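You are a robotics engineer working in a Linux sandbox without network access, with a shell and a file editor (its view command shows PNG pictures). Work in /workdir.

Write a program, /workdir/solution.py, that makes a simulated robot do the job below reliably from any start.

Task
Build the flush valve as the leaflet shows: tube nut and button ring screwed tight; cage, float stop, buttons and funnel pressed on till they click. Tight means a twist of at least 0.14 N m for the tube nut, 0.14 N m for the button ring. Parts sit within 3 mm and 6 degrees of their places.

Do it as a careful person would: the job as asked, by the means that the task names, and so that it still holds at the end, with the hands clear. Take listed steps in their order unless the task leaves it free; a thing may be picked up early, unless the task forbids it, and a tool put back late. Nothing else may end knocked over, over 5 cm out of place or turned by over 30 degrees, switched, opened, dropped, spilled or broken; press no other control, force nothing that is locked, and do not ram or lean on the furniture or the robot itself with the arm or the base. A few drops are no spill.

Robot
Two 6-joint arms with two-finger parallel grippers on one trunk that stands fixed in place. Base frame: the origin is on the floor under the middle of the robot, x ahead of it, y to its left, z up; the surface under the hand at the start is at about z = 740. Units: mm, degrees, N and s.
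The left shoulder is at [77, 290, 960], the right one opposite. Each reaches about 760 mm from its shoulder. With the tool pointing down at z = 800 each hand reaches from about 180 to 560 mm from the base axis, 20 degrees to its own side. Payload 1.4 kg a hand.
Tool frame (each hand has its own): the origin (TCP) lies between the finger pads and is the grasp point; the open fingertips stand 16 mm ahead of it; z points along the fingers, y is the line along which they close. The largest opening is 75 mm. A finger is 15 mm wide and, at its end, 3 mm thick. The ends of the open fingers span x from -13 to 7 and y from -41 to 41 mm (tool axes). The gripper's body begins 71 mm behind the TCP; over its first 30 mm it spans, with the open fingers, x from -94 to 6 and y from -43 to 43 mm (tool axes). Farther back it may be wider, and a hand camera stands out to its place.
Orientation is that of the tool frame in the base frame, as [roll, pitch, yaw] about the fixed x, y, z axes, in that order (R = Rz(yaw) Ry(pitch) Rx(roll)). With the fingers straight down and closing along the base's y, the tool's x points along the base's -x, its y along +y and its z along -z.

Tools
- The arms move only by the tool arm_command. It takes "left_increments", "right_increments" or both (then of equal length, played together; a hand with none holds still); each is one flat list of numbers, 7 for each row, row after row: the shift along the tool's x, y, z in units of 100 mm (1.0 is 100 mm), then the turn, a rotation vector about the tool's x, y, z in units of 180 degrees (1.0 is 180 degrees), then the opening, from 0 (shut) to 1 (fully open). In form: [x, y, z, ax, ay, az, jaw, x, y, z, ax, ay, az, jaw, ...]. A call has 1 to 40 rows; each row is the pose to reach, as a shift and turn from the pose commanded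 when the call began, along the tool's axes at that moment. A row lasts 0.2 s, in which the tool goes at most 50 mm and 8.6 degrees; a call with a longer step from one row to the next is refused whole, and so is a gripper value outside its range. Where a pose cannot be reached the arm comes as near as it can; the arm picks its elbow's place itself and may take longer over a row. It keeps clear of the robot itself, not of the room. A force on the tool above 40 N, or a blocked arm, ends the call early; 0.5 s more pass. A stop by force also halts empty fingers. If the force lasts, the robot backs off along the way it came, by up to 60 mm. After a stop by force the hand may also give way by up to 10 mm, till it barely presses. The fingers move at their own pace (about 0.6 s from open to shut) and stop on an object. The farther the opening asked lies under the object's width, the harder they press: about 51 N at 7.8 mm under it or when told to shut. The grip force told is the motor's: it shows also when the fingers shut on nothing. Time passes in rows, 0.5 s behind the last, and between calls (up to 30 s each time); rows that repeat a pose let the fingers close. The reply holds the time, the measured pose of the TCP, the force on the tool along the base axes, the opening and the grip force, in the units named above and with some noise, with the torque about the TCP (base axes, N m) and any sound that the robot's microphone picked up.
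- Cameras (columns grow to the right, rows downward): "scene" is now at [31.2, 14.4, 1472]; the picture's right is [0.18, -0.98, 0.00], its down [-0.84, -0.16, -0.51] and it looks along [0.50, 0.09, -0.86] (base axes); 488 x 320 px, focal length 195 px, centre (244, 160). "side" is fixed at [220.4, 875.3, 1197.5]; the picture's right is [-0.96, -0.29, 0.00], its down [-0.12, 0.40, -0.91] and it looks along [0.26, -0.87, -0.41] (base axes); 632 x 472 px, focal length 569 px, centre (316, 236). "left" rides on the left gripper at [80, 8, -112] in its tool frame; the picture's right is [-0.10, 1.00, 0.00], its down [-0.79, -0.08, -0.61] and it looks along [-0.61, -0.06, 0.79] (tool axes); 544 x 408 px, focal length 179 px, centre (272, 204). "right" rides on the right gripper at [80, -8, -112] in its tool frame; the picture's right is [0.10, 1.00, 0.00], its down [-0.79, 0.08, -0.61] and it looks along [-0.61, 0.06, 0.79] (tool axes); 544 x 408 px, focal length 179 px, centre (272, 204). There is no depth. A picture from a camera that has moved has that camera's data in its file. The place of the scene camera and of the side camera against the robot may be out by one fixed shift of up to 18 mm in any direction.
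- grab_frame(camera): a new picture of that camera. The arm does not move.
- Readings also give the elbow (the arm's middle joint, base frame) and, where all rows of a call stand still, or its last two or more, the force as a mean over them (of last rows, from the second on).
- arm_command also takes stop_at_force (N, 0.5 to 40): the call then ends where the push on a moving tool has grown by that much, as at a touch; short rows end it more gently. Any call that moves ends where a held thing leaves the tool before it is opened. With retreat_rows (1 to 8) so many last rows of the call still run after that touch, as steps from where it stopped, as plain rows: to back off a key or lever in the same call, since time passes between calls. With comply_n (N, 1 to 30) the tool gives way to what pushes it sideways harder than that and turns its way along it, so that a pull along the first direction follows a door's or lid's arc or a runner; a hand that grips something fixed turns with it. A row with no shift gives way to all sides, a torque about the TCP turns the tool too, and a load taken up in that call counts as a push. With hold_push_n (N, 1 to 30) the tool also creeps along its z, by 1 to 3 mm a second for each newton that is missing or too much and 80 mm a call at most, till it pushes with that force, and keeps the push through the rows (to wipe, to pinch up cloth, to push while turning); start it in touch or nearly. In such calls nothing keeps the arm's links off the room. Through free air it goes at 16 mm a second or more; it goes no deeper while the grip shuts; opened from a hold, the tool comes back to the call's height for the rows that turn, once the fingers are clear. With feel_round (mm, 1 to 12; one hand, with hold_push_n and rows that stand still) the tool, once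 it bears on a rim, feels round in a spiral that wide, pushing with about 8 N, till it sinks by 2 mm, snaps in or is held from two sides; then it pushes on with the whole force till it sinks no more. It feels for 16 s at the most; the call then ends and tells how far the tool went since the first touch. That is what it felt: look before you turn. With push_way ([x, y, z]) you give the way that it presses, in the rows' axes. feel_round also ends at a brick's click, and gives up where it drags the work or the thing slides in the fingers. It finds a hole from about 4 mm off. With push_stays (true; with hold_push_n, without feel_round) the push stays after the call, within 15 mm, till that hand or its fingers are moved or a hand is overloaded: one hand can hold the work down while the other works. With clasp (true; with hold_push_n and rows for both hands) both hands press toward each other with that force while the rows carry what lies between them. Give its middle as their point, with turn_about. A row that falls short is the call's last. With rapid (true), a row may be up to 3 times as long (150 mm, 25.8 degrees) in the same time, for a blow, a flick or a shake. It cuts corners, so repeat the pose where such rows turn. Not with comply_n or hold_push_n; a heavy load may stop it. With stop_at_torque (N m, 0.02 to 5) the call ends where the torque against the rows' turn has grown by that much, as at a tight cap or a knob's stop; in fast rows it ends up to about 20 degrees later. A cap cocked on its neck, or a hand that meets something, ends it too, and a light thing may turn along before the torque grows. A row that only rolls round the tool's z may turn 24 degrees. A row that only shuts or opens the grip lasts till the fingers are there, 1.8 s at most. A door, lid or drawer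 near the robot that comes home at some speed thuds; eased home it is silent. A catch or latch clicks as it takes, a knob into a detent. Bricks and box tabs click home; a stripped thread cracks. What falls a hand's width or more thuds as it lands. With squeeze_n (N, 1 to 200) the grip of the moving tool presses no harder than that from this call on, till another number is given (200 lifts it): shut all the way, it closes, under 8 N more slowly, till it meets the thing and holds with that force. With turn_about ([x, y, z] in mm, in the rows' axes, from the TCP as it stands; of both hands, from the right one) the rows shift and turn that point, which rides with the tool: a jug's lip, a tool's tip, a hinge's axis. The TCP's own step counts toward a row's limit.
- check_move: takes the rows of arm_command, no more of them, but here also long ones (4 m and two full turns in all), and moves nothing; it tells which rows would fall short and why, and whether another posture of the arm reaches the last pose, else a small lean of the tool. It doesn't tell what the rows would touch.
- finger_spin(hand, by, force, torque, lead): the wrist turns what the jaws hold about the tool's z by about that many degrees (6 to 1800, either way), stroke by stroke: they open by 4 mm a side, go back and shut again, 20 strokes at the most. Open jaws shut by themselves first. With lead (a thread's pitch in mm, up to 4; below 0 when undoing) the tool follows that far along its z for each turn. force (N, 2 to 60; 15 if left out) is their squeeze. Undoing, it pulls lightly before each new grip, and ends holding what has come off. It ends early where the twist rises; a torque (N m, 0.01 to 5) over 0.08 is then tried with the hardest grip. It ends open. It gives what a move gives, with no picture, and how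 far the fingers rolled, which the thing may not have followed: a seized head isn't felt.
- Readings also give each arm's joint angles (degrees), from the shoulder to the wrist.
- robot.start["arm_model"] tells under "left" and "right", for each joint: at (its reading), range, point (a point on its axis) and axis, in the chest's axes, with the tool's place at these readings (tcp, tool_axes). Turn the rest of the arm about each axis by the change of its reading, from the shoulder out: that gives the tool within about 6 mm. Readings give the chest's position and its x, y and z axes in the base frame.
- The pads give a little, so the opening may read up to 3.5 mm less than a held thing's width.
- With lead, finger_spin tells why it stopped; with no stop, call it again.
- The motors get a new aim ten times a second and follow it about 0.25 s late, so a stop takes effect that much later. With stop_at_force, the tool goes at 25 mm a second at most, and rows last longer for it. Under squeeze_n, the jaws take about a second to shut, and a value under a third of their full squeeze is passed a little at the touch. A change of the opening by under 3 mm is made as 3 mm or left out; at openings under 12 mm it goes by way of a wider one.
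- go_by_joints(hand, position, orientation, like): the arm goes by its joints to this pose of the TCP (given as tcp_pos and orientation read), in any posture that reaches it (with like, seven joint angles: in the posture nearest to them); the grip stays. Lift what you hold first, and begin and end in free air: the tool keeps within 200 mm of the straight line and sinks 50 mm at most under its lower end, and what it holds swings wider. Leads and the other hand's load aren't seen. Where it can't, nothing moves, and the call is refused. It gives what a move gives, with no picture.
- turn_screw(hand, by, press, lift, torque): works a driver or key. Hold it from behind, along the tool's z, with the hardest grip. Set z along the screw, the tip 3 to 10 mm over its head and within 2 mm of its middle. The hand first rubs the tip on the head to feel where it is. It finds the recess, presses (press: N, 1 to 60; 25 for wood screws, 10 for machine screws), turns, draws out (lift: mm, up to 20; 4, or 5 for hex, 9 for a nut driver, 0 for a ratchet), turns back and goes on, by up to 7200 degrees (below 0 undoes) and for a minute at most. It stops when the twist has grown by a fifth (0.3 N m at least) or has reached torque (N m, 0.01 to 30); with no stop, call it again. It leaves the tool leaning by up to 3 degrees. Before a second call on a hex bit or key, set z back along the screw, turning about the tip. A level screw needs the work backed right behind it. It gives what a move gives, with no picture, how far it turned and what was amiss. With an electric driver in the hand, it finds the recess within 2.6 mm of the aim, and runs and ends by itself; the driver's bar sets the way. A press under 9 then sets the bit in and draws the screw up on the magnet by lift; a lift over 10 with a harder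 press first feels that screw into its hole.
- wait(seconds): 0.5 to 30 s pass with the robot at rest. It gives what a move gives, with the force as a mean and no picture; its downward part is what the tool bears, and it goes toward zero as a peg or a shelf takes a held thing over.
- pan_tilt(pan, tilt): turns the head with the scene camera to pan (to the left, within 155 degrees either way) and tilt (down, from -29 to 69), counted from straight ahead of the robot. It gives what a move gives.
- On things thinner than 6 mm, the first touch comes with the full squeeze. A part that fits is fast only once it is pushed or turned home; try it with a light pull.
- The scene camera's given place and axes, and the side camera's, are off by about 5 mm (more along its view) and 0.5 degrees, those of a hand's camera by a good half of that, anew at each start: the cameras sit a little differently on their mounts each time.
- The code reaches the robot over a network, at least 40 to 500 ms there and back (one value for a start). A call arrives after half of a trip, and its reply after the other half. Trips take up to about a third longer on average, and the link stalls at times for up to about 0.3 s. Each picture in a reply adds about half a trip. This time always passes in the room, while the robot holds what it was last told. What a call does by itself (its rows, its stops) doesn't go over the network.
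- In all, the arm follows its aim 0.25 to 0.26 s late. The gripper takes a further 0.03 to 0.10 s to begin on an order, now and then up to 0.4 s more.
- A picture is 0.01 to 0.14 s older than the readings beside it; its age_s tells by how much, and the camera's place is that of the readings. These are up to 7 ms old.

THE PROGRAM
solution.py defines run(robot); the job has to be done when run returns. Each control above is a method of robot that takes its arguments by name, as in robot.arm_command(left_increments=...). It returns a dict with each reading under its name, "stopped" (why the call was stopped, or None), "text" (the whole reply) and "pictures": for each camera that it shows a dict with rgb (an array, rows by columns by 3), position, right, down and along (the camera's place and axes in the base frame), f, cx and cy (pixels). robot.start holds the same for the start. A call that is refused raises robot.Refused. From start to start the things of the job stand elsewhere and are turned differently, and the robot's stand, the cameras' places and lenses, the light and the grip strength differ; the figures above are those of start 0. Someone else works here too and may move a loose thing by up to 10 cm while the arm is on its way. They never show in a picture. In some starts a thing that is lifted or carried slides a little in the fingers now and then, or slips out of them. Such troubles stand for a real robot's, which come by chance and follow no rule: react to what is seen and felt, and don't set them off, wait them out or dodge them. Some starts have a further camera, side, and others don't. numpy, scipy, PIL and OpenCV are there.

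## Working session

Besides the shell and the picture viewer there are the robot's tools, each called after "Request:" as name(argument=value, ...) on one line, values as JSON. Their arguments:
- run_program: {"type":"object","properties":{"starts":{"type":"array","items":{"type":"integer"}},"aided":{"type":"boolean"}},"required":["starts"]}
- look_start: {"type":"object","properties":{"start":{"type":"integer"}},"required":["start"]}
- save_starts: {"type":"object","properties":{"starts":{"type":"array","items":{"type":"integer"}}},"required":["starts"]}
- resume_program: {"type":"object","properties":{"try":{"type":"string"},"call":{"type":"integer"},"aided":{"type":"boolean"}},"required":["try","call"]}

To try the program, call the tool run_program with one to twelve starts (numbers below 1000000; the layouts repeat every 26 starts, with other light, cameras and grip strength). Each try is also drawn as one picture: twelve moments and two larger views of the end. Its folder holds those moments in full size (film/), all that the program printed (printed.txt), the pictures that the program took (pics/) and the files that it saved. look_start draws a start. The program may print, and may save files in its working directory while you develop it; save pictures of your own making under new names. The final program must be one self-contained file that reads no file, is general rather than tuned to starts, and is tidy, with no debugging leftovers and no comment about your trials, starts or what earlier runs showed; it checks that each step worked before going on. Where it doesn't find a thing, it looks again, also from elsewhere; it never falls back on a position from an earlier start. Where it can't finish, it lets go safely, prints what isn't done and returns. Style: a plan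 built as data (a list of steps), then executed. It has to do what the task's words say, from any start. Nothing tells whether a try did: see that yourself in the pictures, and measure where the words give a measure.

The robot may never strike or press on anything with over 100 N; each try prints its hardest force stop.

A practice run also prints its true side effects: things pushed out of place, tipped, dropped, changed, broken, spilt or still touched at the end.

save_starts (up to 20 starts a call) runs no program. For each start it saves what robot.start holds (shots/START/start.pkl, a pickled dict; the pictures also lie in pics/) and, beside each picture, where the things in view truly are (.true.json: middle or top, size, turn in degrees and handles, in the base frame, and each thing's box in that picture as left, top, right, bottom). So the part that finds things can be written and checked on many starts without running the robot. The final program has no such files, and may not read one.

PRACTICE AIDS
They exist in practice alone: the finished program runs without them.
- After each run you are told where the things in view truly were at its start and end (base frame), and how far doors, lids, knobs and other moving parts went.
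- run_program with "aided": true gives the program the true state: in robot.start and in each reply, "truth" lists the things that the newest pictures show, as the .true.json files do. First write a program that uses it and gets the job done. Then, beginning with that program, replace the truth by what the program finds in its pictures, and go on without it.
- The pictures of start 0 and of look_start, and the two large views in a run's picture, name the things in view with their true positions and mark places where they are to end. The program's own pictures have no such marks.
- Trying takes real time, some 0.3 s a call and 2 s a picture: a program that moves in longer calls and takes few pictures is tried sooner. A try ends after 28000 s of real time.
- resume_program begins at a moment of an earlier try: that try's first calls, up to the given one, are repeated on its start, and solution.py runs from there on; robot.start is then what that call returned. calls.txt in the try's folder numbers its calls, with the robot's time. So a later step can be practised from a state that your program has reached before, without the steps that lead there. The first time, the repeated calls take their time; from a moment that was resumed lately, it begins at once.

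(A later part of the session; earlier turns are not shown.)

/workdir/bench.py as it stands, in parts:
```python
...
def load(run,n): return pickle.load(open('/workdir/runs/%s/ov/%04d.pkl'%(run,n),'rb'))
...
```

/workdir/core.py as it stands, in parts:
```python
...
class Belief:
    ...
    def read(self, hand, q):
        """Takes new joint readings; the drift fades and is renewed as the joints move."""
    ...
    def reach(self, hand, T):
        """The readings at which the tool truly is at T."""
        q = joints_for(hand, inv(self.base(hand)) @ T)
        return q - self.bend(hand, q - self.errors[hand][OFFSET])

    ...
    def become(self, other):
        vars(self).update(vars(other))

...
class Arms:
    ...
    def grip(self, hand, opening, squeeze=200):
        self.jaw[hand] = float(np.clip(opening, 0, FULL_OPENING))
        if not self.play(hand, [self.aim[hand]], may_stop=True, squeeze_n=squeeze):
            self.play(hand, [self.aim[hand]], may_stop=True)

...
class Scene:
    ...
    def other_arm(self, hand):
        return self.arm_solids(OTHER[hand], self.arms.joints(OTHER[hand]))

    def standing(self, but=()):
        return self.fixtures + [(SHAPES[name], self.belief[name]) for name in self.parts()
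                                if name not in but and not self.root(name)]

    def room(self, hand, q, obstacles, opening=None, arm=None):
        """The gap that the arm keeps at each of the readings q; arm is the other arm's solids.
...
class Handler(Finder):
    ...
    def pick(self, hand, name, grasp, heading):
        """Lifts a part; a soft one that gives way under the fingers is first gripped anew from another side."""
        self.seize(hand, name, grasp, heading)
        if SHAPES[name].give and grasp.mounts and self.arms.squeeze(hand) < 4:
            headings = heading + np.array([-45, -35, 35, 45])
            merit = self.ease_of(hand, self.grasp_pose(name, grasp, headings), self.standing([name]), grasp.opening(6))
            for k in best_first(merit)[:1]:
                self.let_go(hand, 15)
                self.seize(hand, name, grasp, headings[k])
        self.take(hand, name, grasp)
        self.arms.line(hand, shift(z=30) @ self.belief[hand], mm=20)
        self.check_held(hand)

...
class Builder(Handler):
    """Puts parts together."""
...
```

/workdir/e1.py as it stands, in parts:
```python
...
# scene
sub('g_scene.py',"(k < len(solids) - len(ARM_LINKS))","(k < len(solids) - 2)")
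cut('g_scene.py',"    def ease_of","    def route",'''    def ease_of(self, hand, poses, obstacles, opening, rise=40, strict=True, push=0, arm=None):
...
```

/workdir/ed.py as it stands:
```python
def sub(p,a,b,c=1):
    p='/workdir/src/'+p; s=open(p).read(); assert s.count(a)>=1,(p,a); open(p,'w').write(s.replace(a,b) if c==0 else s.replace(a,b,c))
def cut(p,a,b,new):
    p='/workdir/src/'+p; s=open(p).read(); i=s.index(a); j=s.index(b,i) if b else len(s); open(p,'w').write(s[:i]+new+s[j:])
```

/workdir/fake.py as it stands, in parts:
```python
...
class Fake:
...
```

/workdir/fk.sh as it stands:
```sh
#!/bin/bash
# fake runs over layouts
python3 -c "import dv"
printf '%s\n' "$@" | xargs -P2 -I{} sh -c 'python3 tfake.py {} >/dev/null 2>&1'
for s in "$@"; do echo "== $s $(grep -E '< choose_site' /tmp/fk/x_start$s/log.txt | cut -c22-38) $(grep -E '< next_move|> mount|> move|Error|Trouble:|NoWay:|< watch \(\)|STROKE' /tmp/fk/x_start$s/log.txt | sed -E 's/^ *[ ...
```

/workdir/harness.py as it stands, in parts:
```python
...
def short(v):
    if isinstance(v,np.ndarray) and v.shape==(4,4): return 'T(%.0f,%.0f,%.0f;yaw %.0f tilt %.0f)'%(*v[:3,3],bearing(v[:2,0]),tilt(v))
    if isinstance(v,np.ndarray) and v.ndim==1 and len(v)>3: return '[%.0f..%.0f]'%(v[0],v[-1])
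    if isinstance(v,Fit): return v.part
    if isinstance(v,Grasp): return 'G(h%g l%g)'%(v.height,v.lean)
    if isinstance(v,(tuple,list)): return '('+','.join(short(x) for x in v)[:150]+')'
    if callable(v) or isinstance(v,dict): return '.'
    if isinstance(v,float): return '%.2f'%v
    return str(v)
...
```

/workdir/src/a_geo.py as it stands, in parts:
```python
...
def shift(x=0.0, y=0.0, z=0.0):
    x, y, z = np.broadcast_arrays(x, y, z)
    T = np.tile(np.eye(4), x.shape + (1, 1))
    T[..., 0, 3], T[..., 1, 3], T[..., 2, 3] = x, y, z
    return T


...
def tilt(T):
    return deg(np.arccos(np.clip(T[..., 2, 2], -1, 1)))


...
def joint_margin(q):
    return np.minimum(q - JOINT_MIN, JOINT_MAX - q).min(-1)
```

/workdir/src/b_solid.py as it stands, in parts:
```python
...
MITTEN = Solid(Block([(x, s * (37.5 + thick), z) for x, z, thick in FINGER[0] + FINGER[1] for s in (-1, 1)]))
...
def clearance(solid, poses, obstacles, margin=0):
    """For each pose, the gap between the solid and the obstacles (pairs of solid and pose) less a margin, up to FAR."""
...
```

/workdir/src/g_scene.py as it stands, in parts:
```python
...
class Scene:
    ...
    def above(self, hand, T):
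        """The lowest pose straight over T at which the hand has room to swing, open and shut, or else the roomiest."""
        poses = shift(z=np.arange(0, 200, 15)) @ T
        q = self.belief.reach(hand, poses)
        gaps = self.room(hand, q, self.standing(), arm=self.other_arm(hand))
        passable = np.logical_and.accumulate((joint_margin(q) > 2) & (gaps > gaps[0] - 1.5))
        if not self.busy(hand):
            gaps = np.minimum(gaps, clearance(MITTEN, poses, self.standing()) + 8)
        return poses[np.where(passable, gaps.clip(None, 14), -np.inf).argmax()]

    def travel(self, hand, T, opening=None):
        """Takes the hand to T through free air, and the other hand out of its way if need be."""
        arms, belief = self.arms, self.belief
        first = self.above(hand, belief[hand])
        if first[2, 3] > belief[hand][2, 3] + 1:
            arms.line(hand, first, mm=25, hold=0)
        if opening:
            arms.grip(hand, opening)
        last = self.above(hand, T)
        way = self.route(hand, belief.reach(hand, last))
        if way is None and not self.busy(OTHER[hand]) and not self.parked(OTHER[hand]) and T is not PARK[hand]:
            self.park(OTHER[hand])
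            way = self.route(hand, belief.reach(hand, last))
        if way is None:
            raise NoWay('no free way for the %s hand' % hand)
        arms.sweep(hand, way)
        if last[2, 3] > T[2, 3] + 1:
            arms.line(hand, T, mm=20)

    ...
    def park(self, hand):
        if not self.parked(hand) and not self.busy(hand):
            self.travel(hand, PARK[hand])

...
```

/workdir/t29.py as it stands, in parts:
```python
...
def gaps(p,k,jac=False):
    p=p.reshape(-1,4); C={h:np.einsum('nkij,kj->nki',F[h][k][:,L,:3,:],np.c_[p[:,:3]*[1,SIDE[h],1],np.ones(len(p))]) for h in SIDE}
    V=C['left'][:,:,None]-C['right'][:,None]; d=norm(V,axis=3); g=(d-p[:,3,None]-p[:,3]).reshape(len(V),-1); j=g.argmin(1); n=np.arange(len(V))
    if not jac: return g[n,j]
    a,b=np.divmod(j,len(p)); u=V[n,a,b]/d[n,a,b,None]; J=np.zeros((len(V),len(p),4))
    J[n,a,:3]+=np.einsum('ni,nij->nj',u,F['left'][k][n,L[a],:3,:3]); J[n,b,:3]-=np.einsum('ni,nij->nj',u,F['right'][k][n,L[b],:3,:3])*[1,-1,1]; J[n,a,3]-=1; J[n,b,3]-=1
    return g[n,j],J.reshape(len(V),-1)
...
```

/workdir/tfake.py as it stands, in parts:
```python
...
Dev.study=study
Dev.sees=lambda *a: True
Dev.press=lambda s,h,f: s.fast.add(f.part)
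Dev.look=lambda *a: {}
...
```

```bash
cd /workdir && cat lg2.sh; grep -n -E "NOROUTE|Trouble" runs/032_start73/log.txt | cut -c1-420
```

```text
#!/bin/bash
# lg2.sh run t0 t1 [keep-regex for ratings] : compact log by sim time
awk -v a=$2 -v b=$3 '$1>=a && $1<=b' runs/$1/log.txt | python3 -c "
import sys,re
keep=re.compile('${4:-foot}')
out=[]
for l in sys.stdin:
    l=re.sub(r' +',' ',l.strip()); t,_,l=l.partition(' ')
    if re.match(r'[<>] (fetch|next_move [a-z ]+\(\(|travel|close_on|bring_on|hover|pick|free_hands|search|attempt|mount .*\(|leave|watch .*T)',l): continue
    if l.startswith('look'):
        w=l.split(); out.append('  L'+w[1]+w[2]+' '+' '.join(x for x in w[3:-2] if keep.match(x))); continue
    if ' moved ' in l:
        l=re.sub(r'\| foot.*|^.* moved|in hand.*','',l); out[-1]+=' mv'+re.sub(r'(\.\d)\d+',r'\1',l).replace('[ ','[').replace(' ]',']').replace('seat ',''); continue
    l=re.sub(r' arm | rows ',' ',l); l=re.sub(r' cpu.*|(left|right) hand out of reach.*',lambda m:' OOR' if 'reach' in m[0] else '',l); l=re.sub(r'M \S+ \S+ (\S+)',r'M\1',l); l=re.sub(r'stopped in row (\d+).*',r'STOP\1',l).replace('squeeze_n','sq').replace(\"'\",'')
    out.append(l[:130])
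print('\n'.join(out))
"
479: 277.1 NOROUTE right start ['tips-tube -1', 'body-tube 1'] goal [ 32.  28. 101.  43.  65.  89.] []
483: 287.2 NOROUTE right start ['tips-tube -1', 'body-tube 1'] goal [ 32.  28. 101.  43.  65.  89.] []
484: 287.2 PRINT Trouble: no free way for the right hand
539: 298.7 NOROUTE right start ['tips-tube 0', 'body-tube 2'] goal [33. 35. 89. 55. 66. 73.] []
543: 308.4 NOROUTE right start ['tips-tube 0', 'body-tube 2'] goal [33. 35. 89. 55. 66. 73.] []
544: 308.4 PRINT Trouble: no free way for the right hand
549: 308.4 NOROUTE right start ['tips-tube 0', 'body-tube 2'] goal [-41.  -7. 104.  76.  91. -26.] []
550: 308.4 PRINT Trouble: no free way for the right hand
555: 308.4 NOROUTE right start ['tips-tube 0', 'body-tube 2'] goal [-41.  -7. 104.  76.  91. -26.] []
556: 308.4 PRINT Trouble: no free way for the right hand
919: 645.1 PRINT Trouble: the seal has slipped out of the fingers
959: 666.5 PRINT Trouble: the seal is not on its base
1951:1470.5 PRINT Trouble: the small button has not clicked
```

```bash
cd /workdir && sed -n '440,600p' runs/032_start73/log.txt | sed -E 's/ +/ /g; s/cpu.*//' | cut -c1-170
```

```text
 [[ -0.45 -0.87 -0.21 331.51]
 [ -0.78 0.5 -0.37 108.19]
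 [ 0.42 0. -0.91 788.42]
 [ 0. 0. 0. 1. ]]

 [[ -0.64 -0.71 -0.3 332.58]
 [ -0.64 0.71 -0.3 107.37]
 [ 0.42 0. -0.91 788.42]
 [ 0. 0. 0. 1. ]]

 [[ -0.78 -0.5 -0.37 333.4 ]
 [ -0.45 0.87 -0.21 106.3 ]
 [ 0.42 0. -0.91 788.42]
 [ 0. 0. 0. 1. ]]

 [[ -0.88 -0.26 -0.41 333.91]
 [ -0.23 0.97 -0.11 105.05]
 [ 0.42 0. -0.91 788.42]
 [ 0. 0. 0. 1. ]]

 [[ -0.91 0. -0.42 334.09]
 [ 0. 1. 0. 103.71]
 [ 0.42 0. -0.91 788.42]
 [ 0. 0. 0. 1. ]]

 [[ -0.88 0.26 -0.41 333.91]
 [ 0.23 0.97 0.11 102.38]
 [ 0.42 0. -0.91 788.42]
 [ 0. 0. 0. 1. ]]

 [[ -0. -1. -0. 328.93]
 [ -0.91 0. -0.42 108.88]
 [ 0.42 0. -0.91 848.42]
 [ 0. 0. 0. 1. ]]]
 271.4 > seize right foot G(h42 l-25) -150.00 200
 271.4 > travel right T(329,-13,845;yaw 119 tilt 155) 28
 276.1 #215 arm r rows 3 317.8 134.4 847.8 F -0 0 -0 M 0.04 -0.02 0.00 jaw 50.0 0.0 
 277.1 #216 arm r rows 1 {'squeeze_n': 200} 318.0 134.5 849.2 F 0 2 -2 M 0.04 -0.01 0.02 jaw 27.9 0.1 
 277.1 NOROUTE right start ['tips-tube -1', 'body-tube 1'] goal [ 32. 28. 101. 43. 65. 89.] []
 277.1 > park left
 277.1 > travel left T(200,450,1000;yaw -160 tilt 180)
 287.2 #217 arm l rows 16 198.5 451.3 1000.1 F 1 0 -0 M 0.00 -0.03 0.01 jaw 18.2 0.0 
 287.2 NOROUTE right start ['tips-tube -1', 'body-tube 1'] goal [ 32. 28. 101. 43. 65. 89.] []
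 287.2 PRINT Trouble: no free way for the right hand
 287.2 > free_hands nut
 287.2 > search nut
 287.2 > mount nut
 287.2 > travel left T(433,192,855;yaw 150 tilt 153)
 296.3 #218 arm l rows 12 440.2 198.9 853.8 F 0 1 1 M 0.03 0.03 -0.02 jaw 18.2 0.1 
 296.3 > look_on_base nut {'left'} (5.98)
 296.3 look l #220 foot:73 tube:86 nuut:74 seal:92 siat:97 laon:96 smon:92 fuel:83 
 296.3 nut T(329,104,770;yaw -115 tilt 1) moved [-0.2 0.5 -0.3] seat off [-0.25 0.04 5.88] tilt [-0.2 2. ] | foot T(328,41,740;yaw 89 tilt 0)
 296.3 < look_on_base True 
 296.3 > screw nut
 296.3 > stroke nut
 296.3 < stroke (left,G(h9.5 l-30),[90..0]) 
 296.3 > hold_foot right [[[ -0. -1. -0. 328.94]
 [ -0.87 0. -0.5 109.57]
 [ 0.5 0. -0.87 787.66]
 [ 0. 0. 0. 1. ]]

 [[ -0.22 -0.97 -0.13 330.44]
 [ -0.84 0.26 -0.48 109.38]
 [ 0.5 0. -0.87 787.66]
 [ 0. 0. 0. 1. ]]

 [[ -0.43 -0.87 -0.25 331.84]
 [ -0.75 0.5 -0.43 108.8 ]
 [ 0.5 0. -0.87 787.66]
 [ 0. 0. 0. 1. ]]

 [[ -0.61 -0.71 -0.35 333.04]
 [ -0.61 0.71 -0.35 107.87]
 [ 0.5 0. -0.87 787.66]
 [ 0. 0. 0. 1. ]]

 [[ -0.75 -0.5 -0.43 333.96]
 [ -0.43 0.87 -0.25 106.67]
 [ 0.5 0. -0.87 787.66]
 [ 0. 0. 0. 1. ]]

 [[ -0.84 -0.26 -0.48 334.54]
 [ -0.22 0.97 -0.13 105.28]
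 [ 0.5 0. -0.87 787.66]
 [ 0. 0. 0. 1. ]]

 [[ -0.87 0. -0.5 334.74]
 [ 0. 1. 0. 103.77]
 [ 0.5 0. -0.87 787.66]
 [ 0. 0. 0. 1. ]]

 [[ -0. -1. -0. 328.94]
 [ -0.87 0. -0.5 109.57]
 [ 0.5 0. -0.87 847.66]
 [ 0. 0. 0. 1. ]]]
 296.3 > seize right foot G(h42 l-25) -135.00 200
 296.3 > travel right T(329,-12,845;yaw 134 tilt 155) 28
 298.7 #221 arm r rows 1 {'squeeze_n': 200} 318.2 134.7 849.9 F 0 1 -1 M 0.02 -0.05 0.03 jaw 27.9 0.2 
 298.7 NOROUTE right start ['tips-tube 0', 'body-tube 2'] goal [33. 35. 89. 55. 66. 73.] []
 298.7 > park left
 298.7 > travel left T(200,450,1000;yaw -160 tilt 180)
 308.4 #222 arm l rows 12 200.9 448.5 1002.6 F -2 -4 -4 M 0.12 -0.04 0.07 jaw 18.2 0.0 
 308.4 NOROUTE right start ['tips-tube 0', 'body-tube 2'] goal [33. 35. 89. 55. 66. 73.] []
 308.4 PRINT Trouble: no free way for the right hand
 308.4 > free_hands nut
 308.4 > park left
 308.4 > park right
 308.4 > travel right T(200,-450,1000;yaw 160 tilt 180)
 308.4 NOROUTE right start ['tips-tube 0', 'body-tube 2'] goal [-41. -7. 104. 76. 91. -26.] []
 308.4 PRINT Trouble: no free way for the right hand
 308.4 > free_hands nut
 308.4 > park left
 308.4 > park right
 308.4 > travel right T(200,-450,1000;yaw 160 tilt 180)
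 308.4 NOROUTE right start ['tips-tube 0', 'body-tube 2'] goal [-41. -7. 104. 76. 91. -26.] []
 308.4 PRINT Trouble: no free way for the right hand
 308.4 > free_hands nut
 308.4 > park left
 308.4 > park right
 308.4 > travel right T(200,-450,1000;yaw 160 tilt 180)
 308.4 slow route 3.6 2
 335.4 #223 arm r rows 31 216.6 -466.9 1006.2 F 1 -1 1 M -0.10 0.00 0.03 jaw 27.9 0.1 
 335.4 < travel None 
 335.4 < park None 
 335.4 > search nut
 335.4 > mount nut
 335.4 > travel left T(428,177,789;yaw 165 tilt 179)
 338.7 #224 arm l rows 13 434.8 181.6 790.0 F -2 1 0 M 0.03 0.05 -0.01 jaw 18.2 0.0 
 338.7 > look_on_base nut {'left'} (5.88)
 338.7 look l #225 foot:70 tube:86 nuut:71 seal:93 siat:97 flop:99 laon:113 smon:96 fuel:86 
 338.7 nut T(328,104,771;yaw -114 tilt 1) moved [-0.5 0.8 0.5] seat off [-0.67 0.2 6.29] tilt [-0.4 2.2] | foot T(328,41,740;yaw 89 tilt 0)
 338.7 < look_on_base True 
 338.7 > screw nut
 338.7 > stroke nut
 338.7 < stroke (left,G(h9.5 l-25),[90..-30]) 
 338.7 > hold_foot right [[[ -0. -1. -0. 328.58]
 [ -0.91 0. -0.42 109.59]
 [ 0.42 0. -0.91 788.68]
 [ 0. 0. 0. 1. ]]

 [[ -0.23 -0.97 -0.11 329.92]
 [ -0.88 0.26 -0.41 109.42]
 [ 0.42 0. -0.91 788.68]
 [ 0. 0. 0. 1. ]]

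 [[ -0.45 -0.87 -0.21 331.16]
 [ -0.78 0.5 -0.37 108.9 ]
 [ 0.42 0. -0.91 788.68]
 [ 0. 0. 0. 1. ]]

 [[ -0.64 -0.71 -0.3 332.23]
 [ -0.64 0.71 -0.3 108.08]
 [ 0.42 0. -0.91 788.68]
 [ 0. 0. 0. 1. ]]

 [[ -0.78 -0.5 -0.37 333.05]
 [ -0.45 0.87 -0.21 107.01]
 [ 0.42 0. -0.91 788.68]
 [ 0. 0. 0. 1. ]]
```

```bash
cd /workdir && grep -v -E '^ *\[|^$' runs/032_start73/log.txt | awk '$1>=240 && $1<=278' | sed -E 's/ +/ /g; s/cpu.*//' | cut -c1-200 | tail -32; python3 - <<'E'
import re
s=open('/workdir/harness.py').read()
s=s.replace("    if isinstance(v,np.ndarray) and v.ndim==1 and len(v)>3","    if isinstance(v,np.ndarray) and v.ndim==3: return 'poses'\n    if isinstance(v,np.ndarray) and v.ndim==1 and len(v)>3")
open('/workdir/harness.py','w').write(s)
E
```

```text
 262.1 #199 arm r rows 2 317.5 138.6 801.5 F -1 1 1 M -0.02 0.01 0.02 jaw 41.0 30.2 
 262.1 look r #200 foot:80 tube:0 seal:93 riat:89 cage:62 siat:88 flop:95 coer:95 laon:73 smon:85 
 262.1 nut T(327,106,776;yaw -115 tilt 4) moved [ 0.5 -0.3 -0.1] seat off [ 0.34 0.74 11.23] tilt [ 0.2 -0.2] in hand [-2.9 0. 18.8] | foot T(327,43,740;yaw 90 tilt 0)
 262.1 look l #202 foot:70 tube:74 nuut:63 seal:88 siat:88 coer:59 bung:95 laon:80 smon:99 fuel:65 
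 262.1 nut T(327,106,776;yaw -115 tilt 4) moved [ 0. -0.1 -0. ] seat off [ 0.33 0.75 11.24] tilt [ 0.2 -0.2] in hand [-2.9 0. 18.8] | foot T(327,43,740;yaw 90 tilt 0)
 265.6 #203 arm r rows 8 318.6 138.4 797.3 F -1 -3 4 M -0.24 0.07 -0.08 jaw 41.0 31.0 
 265.6 look r #205 foot:76 tube:23 seal:94 riat:90 cage:57 siat:87 flop:97 coer:98 laon:51 smon:95 
 265.6 nut T(329,105,772;yaw -115 tilt 3) moved [-0. -0.3 0.6] seat off [-1.41 1.5 7.31] tilt [0.5 1.1] in hand [-2.9 0. 18.8] | foot T(328,41,740;yaw 89 tilt 2)
 265.6 look l #207 foot:63 tube:86 nuut:79 seal:91 siat:86 coer:60 bung:90 laon:85 smon:95 fuel:61 
 265.6 nut T(329,105,772;yaw -116 tilt 3) moved [ 0.4 -0.2 0.1] seat off [-0.83 1.6 7.1 ] tilt [-0.6 1.2] in hand [-2.5 0.1 18.9] | foot T(328,41,740;yaw 89 tilt 2)
 265.6 < bring_on (left) 
 265.6 > leave right nut (left)
 268.9 #208 arm r rows 3 320.0 136.9 798.1 F 1 4 -1 M 0.07 0.03 -0.08 jaw 41.0 31.7 
 269.9 #209 arm r rows 1 {'squeeze_n': 200} 318.2 137.9 797.7 F -0 -0 1 M 0.00 0.01 0.01 jaw 50.0 0.0 
 271.4 #210 arm r rows 4 317.7 135.2 819.0 F 0 0 -1 M 0.05 0.02 0.02 jaw 50.0 0.1 
 271.4 > look_on_base nut (right,left) (7)
 271.4 look r #214 foot:77 tube:25 nuut:0 seal:92 riat:88 cage:65 siat:91 flop:96 coer:82 laon:71 smon:89 
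 271.4 nut T(329,103,772;yaw -115 tilt 4) moved [ 0. -0.1 -0.2] seat off [ 0. -0. 7.] tilt [0. 0.] | foot T(328,41,740;yaw 89 tilt 1)
 271.4 look l #214 foot:67 tube:74 nuut:77 seal:84 siat:91 coer:64 bung:95 laon:85 smon:96 fuel:69 
 271.4 nut T(329,104,771;yaw -115 tilt 0) moved [ 0.2 0.4 -1.3] seat off [-0.27 0.15 5.98] tilt [-1.8 3.2] | foot T(328,41,740;yaw 89 tilt 0)
 271.4 < look_on_base True 
 271.4 > screw nut
 271.4 > stroke nut
 271.4 < stroke (left,G(h9.5 l-25),[90..-15]) 
 271.4 > hold_foot right [[[ -0. -1. -0. 328.93]
 271.4 > seize right foot G(h42 l-25) -150.00 200
 271.4 > travel right T(329,-13,845;yaw 119 tilt 155) 28
 276.1 #215 arm r rows 3 317.8 134.4 847.8 F -0 0 -0 M 0.04 -0.02 0.00 jaw 50.0 0.0 
 277.1 #216 arm r rows 1 {'squeeze_n': 200} 318.0 134.5 849.2 F 0 2 -2 M 0.04 -0.01 0.02 jaw 27.9 0.1 
 277.1 NOROUTE right start ['tips-tube -1', 'body-tube 1'] goal [ 32. 28. 101. 43. 65. 89.] []
 277.1 > park left
 277.1 > travel left T(200,450,1000;yaw -160 tilt 180)
```

```bash
cd /workdir && sed -n 1,30p bench.py | cut -c1-200; grep -n "MITTEN\|^FAR\|ARM_MARGIN" src/b_solid.py src/a_geo.py; cat > t50.py <<'E'
from bench import *
from fake import Fake
S=Builder(Fake(73%26)); d=load('032_start73',214)
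B=d['before']; 
for n in B.local:
    pass
S.belief.become(d['after']) if d['after'].cov is not None else (setattr(d['after'],'cov',S.belief.cov),S.belief.become(d['after']))
S.arms.reply=dict(S.arms.reply,right_opening=50,left_opening=18)
hand='right'; T=S.belief[hand]; poses=shift(z=np.arange(0,200,15))@T; q=S.belief.reach(hand,poses)
print(S.room(hand,q,S.standing(),arm=S.other_arm(hand)).round(1)); print(S.room(hand,q,S.standing()).round(1)); print(joint_margin(q).round(1)); print(clearance(MITTEN,poses,S.standing()).round(1)); print(tilt(S.belief['tube']),tilt(T))
E
python3 t50.py
```

```text
"""replay of the looks in bring_on episodes against the truth.  bench.py VARIANT part,part [verbose ep]"""
from harness import *
import re,multiprocessing as mp
FIT={f.part:f for f in PLAN}
def episodes(runs=('029','030','032')):
    out=[]
    for f in sorted(sum([glob.glob('/workdir/runs/%s_start*/log.txt'%r) for r in runs],[])):
        cur=None
        for l in open(f):
            m=re.search(r'> bring_on (\w+) ([a-z ]+)',l)
            if m: cur=(f[14:25],m[1],m[2].strip(),[]); out.append(cur)
            if re.search(r'< bring_on|Trouble',l): cur=None
            m=re.search(r'  look . #(\d+)',l)
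            if cur and m and int(m[1]) not in cur[3]: cur[3].append(int(m[1]))
    return [e for e in out if len(e[3])>2]
def load(run,n): return pickle.load(open('/workdir/runs/%s/ov/%04d.pkl'%(run,n),'rb'))
def err(B,t,fit):
    if fit.part not in t or fit.base not in t or t[fit.part]['tilt']>30 and fit.part not in REVERSIBLE: return None
    if fit.part not in REVERSIBLE and t[fit.part]['tilt']>30 or 30<t[fit.part]['tilt']<150 or 'foot' not in t: return None
    Q=truepose(t[fit.base]); h=fit.stops[0][0]; mid=SHAPES[fit.part].middle
    if fit.base=='tube':
        a=carry(truepose(t['foot']),[SOCKET_X-.3,0,16]); z=unit(np.array(t['tube']['centre'])-a); Q=pose(Rotation.align_vectors([z],[[0,0,1]])[0].as_matrix(),a)
    if fit.base=='foot': Q=truepose(t['foot'])
    true=np.array(t[fit.part]['centre'])-carry(Q,[fit.seat[0],0,fit.seat[1]])
    bel=carry(B[fit.part],mid)-carry(B[fit.base],[fit.seat[0],0,fit.seat[1]])
    F=B['foot']; R=(turn('z',t['foot']['yaw'])@inv(F))[:3,:3]
    return R@bel-true
class Stub(Builder):
    def __init__(s,d):
        s.belief=d['before'].copy(); s.held={}; s.trust=dict.fromkeys(SHAPES,2.); s.viewpoint=np.zeros(3); s.open=d['openings']; me=s; s.pics={}
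src/b_solid.py:229:MITTEN = Solid(Block([(x, s * (37.5 + thick), z) for x, z, thick in FINGER[0] + FINGER[1] for s in (-1, 1)]))
src/b_solid.py:235:FAR, ARM_MARGIN = 30.0, 18.0
[ 9.8 11.3 10.4  9.5  8.7  7.8  7.3 12.2 23.4 23.4 23.5 23.5 23.6 23.7]
[ 9.8 11.3 10.4  9.5  8.7  7.8  7.3 12.2 26.  30.  30.  30.  30.  30. ]
[28.7 28.7 28.7 28.7 28.7 28.6 25.7 22.7 19.5 16.  12.4  8.3  3.7 -2.1]
[-1.9 -1.8 -1.7 -1.8 -1.9 -1.8 -1.4  9.9 24.9 30.  30.  30.  30.  30. ]
3.3636426286844285 149.866975154093
```

```bash
cd /workdir && python3 - <<'E'
from ed import *
sub('g_scene.py',"(gaps > gaps[0] - 1.5))","(gaps > min(gaps[0] - 1.5, gaps[0] / 2)))")
sub('g_scene.py','''        if opening:
            arms.grip(hand, opening)
        last''','''        if opening:
            if clearance(MITTEN, belief[hand][None], self.standing())[0] < 0:
                self.park(hand)
            arms.grip(hand, opening)
        last''')
s=open('/workdir/tfake.py').read().replace("Dev.press=lambda s,h,f:","Dev.press=lambda s,h,f,v:")
open('/workdir/tfake.py','w').write(s)
E
time ./fk.sh 0 1 2 3 4 5
```

```text
== 0 T(370,45,740;yaw  |seal  l0T AttributeError: 'NoneType' object has no attribute 'pixels' 
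== 1 T(340,-45,740;yaw |ring float l0T AttributeError: 'NoneType' object has no attribute 'pixels' 
== 2 T(325,-45,740;yaw |small button l-90T AttributeError: 'NoneType' object has no attribute 'pixels' 
== 3 T(385,165,740;yaw |ring float l0T AttributeError: 'NoneType' object has no attribute 'pixels' 
== 4 T(355,75,740;yaw  |piston  l0T AttributeError: 'NoneType' object has no attribute 'pixels' 
== 5 T(370,-105,740;ya |foot  l20T AttributeError: 'NoneType' object has no attribute 'pixels' 
real	0m13.722s
user	0m25.800s
sys	0m0.559s
```

```bash
cd /workdir && ./lg2.sh 032_start56 915 990 'foot|siat' | head -90
```

```text
#684 l 3 318.6 60.9 840.6 F -2 1 -2 M-0.03 jaw 57.0 49.5
#685 l 1 {sq: 200} 319.3 60.6 841.1 F -1 1 -0 M0.02 jaw 65.9 0.0
#686 l 4 320.4 60.2 867.7 F -0 -1 -1 M0.00 jaw 65.9 0.1
> look_on_base cage (left,right) (0)
  Ll#689 foot:65 mv [0.3 -0.3 -0.2] off [-0.1 -0.0 -0.2] tilt [-0.2 -0.3] 
  Lr#689 foot:68 siat:69 mv [-0.3 0.1 0.4] off [-0.2 0.1 0.2] tilt [-0.1 -0.1] 
< look_on_base True
< mount None
== checkpoint cage call 689
> mount side float
< next_move (left,G(h17 l-20),120.00,None,True)
> seize left side float G(h17 l-20) 120.00
#690 l 3 320.6 59.6 897.5 F 2 -2 -0 M-0.02 jaw 65.9 0.1
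#691 l 1 {sq: 200} 320.7 59.7 897.7 F 1 -1 -1 M0.03 jaw 41.9 0.0
#692 l 25 612.9 307.3 798.8 F -0 0 -0 M0.01 jaw 41.9 0.1
  Ll#694 siat:81 mv [-0.6 1.3 -0.] 
#695 l 3 624.3 307.3 793.1 F 5 2 0 M0.04 jaw 41.9 0.1
#696 l 4 621.7 308.2 764.4 F 2 0 0 M0.03 jaw 41.9 0.0
  Ll#698 siat:71 mv [-0.4 1. -0.] 
#699 l 2 624.7 307.0 771.6 F -4 -1 -0 M0.05 jaw 41.9 0.0
  Ll#701 siat:92 mv [2. -1. -0.] 
#702 l 2 623.8 305.5 766.9 F 7 2 -0 M0.02 jaw 41.9 0.1
  Ll#706 siat:77 mv [0.1 0.4 -0.] 
#707 l 3 630.2 305.1 778.0 F -1 0 -1 M0.01 jaw 41.9 0.0
  Ll#709 siat:74 mv [-0.1 1.1 -0.] 
#710 l 2 625.0 304.3 766.6 F 6 2 -1 M-0.02 jaw 41.9 0.1
  Ll#712 siat:71 mv [-0. 0.6 -0.] 
#713 l 2 623.1 303.7 765.2 F -6 -1 0 M-0.02 jaw 41.9 0.0
  Ll#715 siat:75 mv [-0. -0.1 0.] 
PRINT Trouble: the left hand does not get round the side float
> mount side float
< next_move (left,G(h17 l-25),120.00,None,True)
> seize left side float G(h17 l-25) 120.00
#716 l 3 617.4 302.3 806.9 F 6 2 -1 M-0.03 jaw 41.9 0.1
#717 l 1 {sq: 200} 615.7 301.8 804.5 F 6 2 -0 M-0.01 jaw 41.9 0.1
#718 l 3 630.5 309.5 818.7 F -13 -3 1 M0.05 jaw 41.9 0.1
  Ll#721 siat:80 mv [0. 0.3 0.] 
#722 l 5 632.3 306.3 786.2 F 1 1 4 M0.01 jaw 41.9 0.1
  Ll#724 siat:88 mv [0.1 -5.3 -0.] 
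PRINT Trouble: the left hand does not get round the side float
> park left
#725 l 3 625.5 305.4 790.8 F 8 2 -2 M-0.02 jaw 41.9 0.0
#726 l 16 192.9 431.8 999.5 F -1 -1 -5 M0.03 jaw 41.9 0.1
> park right
#727 r 15 192.6 -450.7 1001.9 F 0 0 -2 M-0.01 jaw 24.0 0.0
> mount side float
< next_move (left,G(h17 l-25),120.00,None,True)
> seize left side float G(h17 l-25) 120.00
#728 l 1 {sq: 200} 194.5 433.2 1002.1 F -1 -1 -4 M0.00 jaw 41.9 0.0
#729 l 16 625.2 305.3 807.1 F 6 2 1 M0.00 jaw 41.9 0.0
  Ll#732 siat:93 mv [0.8 0.7 0.] 
#733 l 4 624.8 300.4 790.6 F -4 1 2 M0.01 jaw 41.9 0.1
#734 l 4 622.1 301.4 766.4 F 6 2 -1 M0.02 jaw 41.9 0.0
  Ll#736 siat:81 mv [0.3 0.2 0.] 
#737 l 2 624.0 300.0 765.9 F -11 -2 2 M-0.04 jaw 41.9 0.1
  Ll#739 siat:87 mv [0.2 0.1 0.] 
#740 l 2 625.6 298.8 767.7 F 4 3 -1 M0.01 jaw 41.9 0.0
  Ll#742 siat:88 mv [0.1 0.1 0.] 
#743 l 2 626.9 299.9 768.8 F -1 -0 -0 M-0.01 jaw 41.9 0.0
  Ll#745 siat:85 mv [0.1 0.1 0.] 
#746 l 1 {sq: 35} 629.0 300.1 772.0 F -3 -1 1 M-0.01 jaw 28.9 33.2
#747 l 4 630.8 298.9 806.9 F 8 3 -1 M-0.04 jaw 28.9 33.1
  Ll#749 siat:85 mv [0.4 -0.3 -0.] 
#750 l 39 324.7 9.4 892.7 F 1 0 1 M0.00 jaw 28.9 33.7
#751 l 3 321.9 9.7 881.1 F 1 -3 1 M0.04 jaw 28.9 33.2
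```

```bash
cd /workdir && grep -n "def joint_margin" -A6 src/*.py; grep -n "JOINT_M.. *=" src/*.py; python3 - <<'E'
s=open('/workdir/tfake.py').read()
if 'check_held' not in s:
    s=s.replace("Dev.sees=lambda *a: True","Dev.sees=lambda *a: True\nDev.check_held=lambda *a: None")
open('/workdir/tfake.py','w').write(s)
E
grep -c "gaps\[0\] / 2" src/g_scene.py; time ./fk.sh 0 1 2 3 4 5
```

```text
src/a_geo.py:160:def joint_margin(q):
src/a_geo.py-161-    return np.minimum(q - JOINT_MIN, JOINT_MAX - q).min(-1)
src/a_geo.py:113:JOINT_MIN = np.array([-148, -88, 22, -88, 2, -118.0])
src/a_geo.py:114:JOINT_MAX = np.array([173, 118, 175, 88, 178, 118.0])
1
== 0 T(370,45,740;yaw  |seal  l0T |foot  l10T |tube r20 |nut r-30 STROKE left G(h9.5 l-30) ((90.0), (15.0)) |seal l30 |piston l5 |ring float r35 |cage l95T l55T l10 |side float l0 |float stop l5 |cover r35T r15 |button ring r15 STROKE left G(h9.5 l10) ((15.0), (-135.0)) |small button r-40 |large button l30 |funnel r50T l10 
== 1 T(340,-45,740;yaw |ring float l0T |foot  r-5T |tube r10 |nut r-30 STROKE right G(h9.5 l-25) ((30.0), (-90.0)) |seal r-15 |piston l-5 |ring float r10 |cage l-50T r10 |side float l-15 |float stop r5 |cover r0 |button ring r5 STROKE right G(h9.5 l5) ((150.0), (0.0)) |small button r-40 |large button r10 |funnel r5 
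== 2 T(325,-45,740;yaw |small button l-90T |foot  l15T |tube r20 |nut r-30 STROKE right G(h9.5 l-25) ((30.0), (-90.0)) |seal r-15 |piston l0 |ring float r-30 |cage l55T r10 |side float l-15 |float stop l10 |cover r10 |button ring r5 STROKE right G(h9.5 l5) ((135.0), (-15.0)) |small button l-85T l-40 |large button r10 |funnel r10 
== 3 T(385,165,740;yaw |ring float l0T |foot  r25T |tube r40 |nut l40T l-30 STROKE left G(h9.5 l-25) ((60.0), (-30.0)) |seal l-15 |piston l0 |ring float l10 PRINT Trouble: no free way for the right hand |ring float l5 |cage l-45T l5 |side float l0 |float stop l45T l0 |cover r30 |button ring l25 STROKE left G(h9.5 l5) ((30.0), (-120.0)) |small button l-40 |large button r35T l10 |funnel r0T l5 
== 4 T(355,75,740;yaw  |piston  l0T |foot  l5T |tube r25 |nut r-30 STROKE left G(h9.5 l-25) ((90.0), (-30.0)) |seal l-15 |piston l5 |ring float l10 |cage l-45T l10 |side float l-20 |float stop l5 |cover l10 |button ring r15 STROKE left G(h9.5 l5) ((15.0), (-135.0)) |small button r-40 |large button r15 |funnel r25 
== 5 T(370,-105,740;ya |foot  l20T |tube r60 |nut r-25 STROKE right G(h9.5 l-25) ((30.0), (-105.0)) |seal l-30 |piston l25 |ring float l35 |cage l-45T r10 |side float l-15 |float stop r0 |cover r40 |button ring r10 STROKE right G(h9.5 l5) ((135.0), (-15.0)) |small button r100T l-40 |large button r25 |funnel r10 
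real	2m54.666s
user	5m16.292s
sys	0m1.016s
```

```bash
cd /workdir && grep -B14 -A8 "Trouble" /tmp/fk/x_start3/log.txt | sed -E 's/ +/ /g' | cut -c1-260
```

```text
 251.0 < attempt True cpu 8.1
 251.0 == checkpoint piston call 134
 251.0 > attempt . ring float
 251.0 > free_hands ring float
 251.0 > search ring float
 251.0 > mount ring float
 251.0 > fetch ring float .
 251.0 > next_move ring float ((None,.))
 251.0 < next_move (left,G(h19 l10),-60.00,None,True) cpu 0.2
 251.0 > pick left ring float G(h19 l10) -60.00
 251.0 > seize left ring float G(h19 l10) -60.00
 251.0 > park right
 251.0 > travel right T(200,-450,1000;yaw 160 tilt 180)
 251.0 NOROUTE right start [] goal [-42. -5. 105. 80. 91. -22.] []
 251.0 PRINT Trouble: no free way for the right hand
 251.0 > free_hands ring float
 251.0 > search ring float
 251.0 > mount ring float
 251.0 > fetch ring float .
 251.0 > next_move ring float ((None,.))
 251.0 < next_move (left,G(h19 l5),-60.00,None,True) cpu 0.2
 251.0 > pick left ring float G(h19 l5) -60.00
 251.0 > seize left ring float G(h19 l5) -60.00
```

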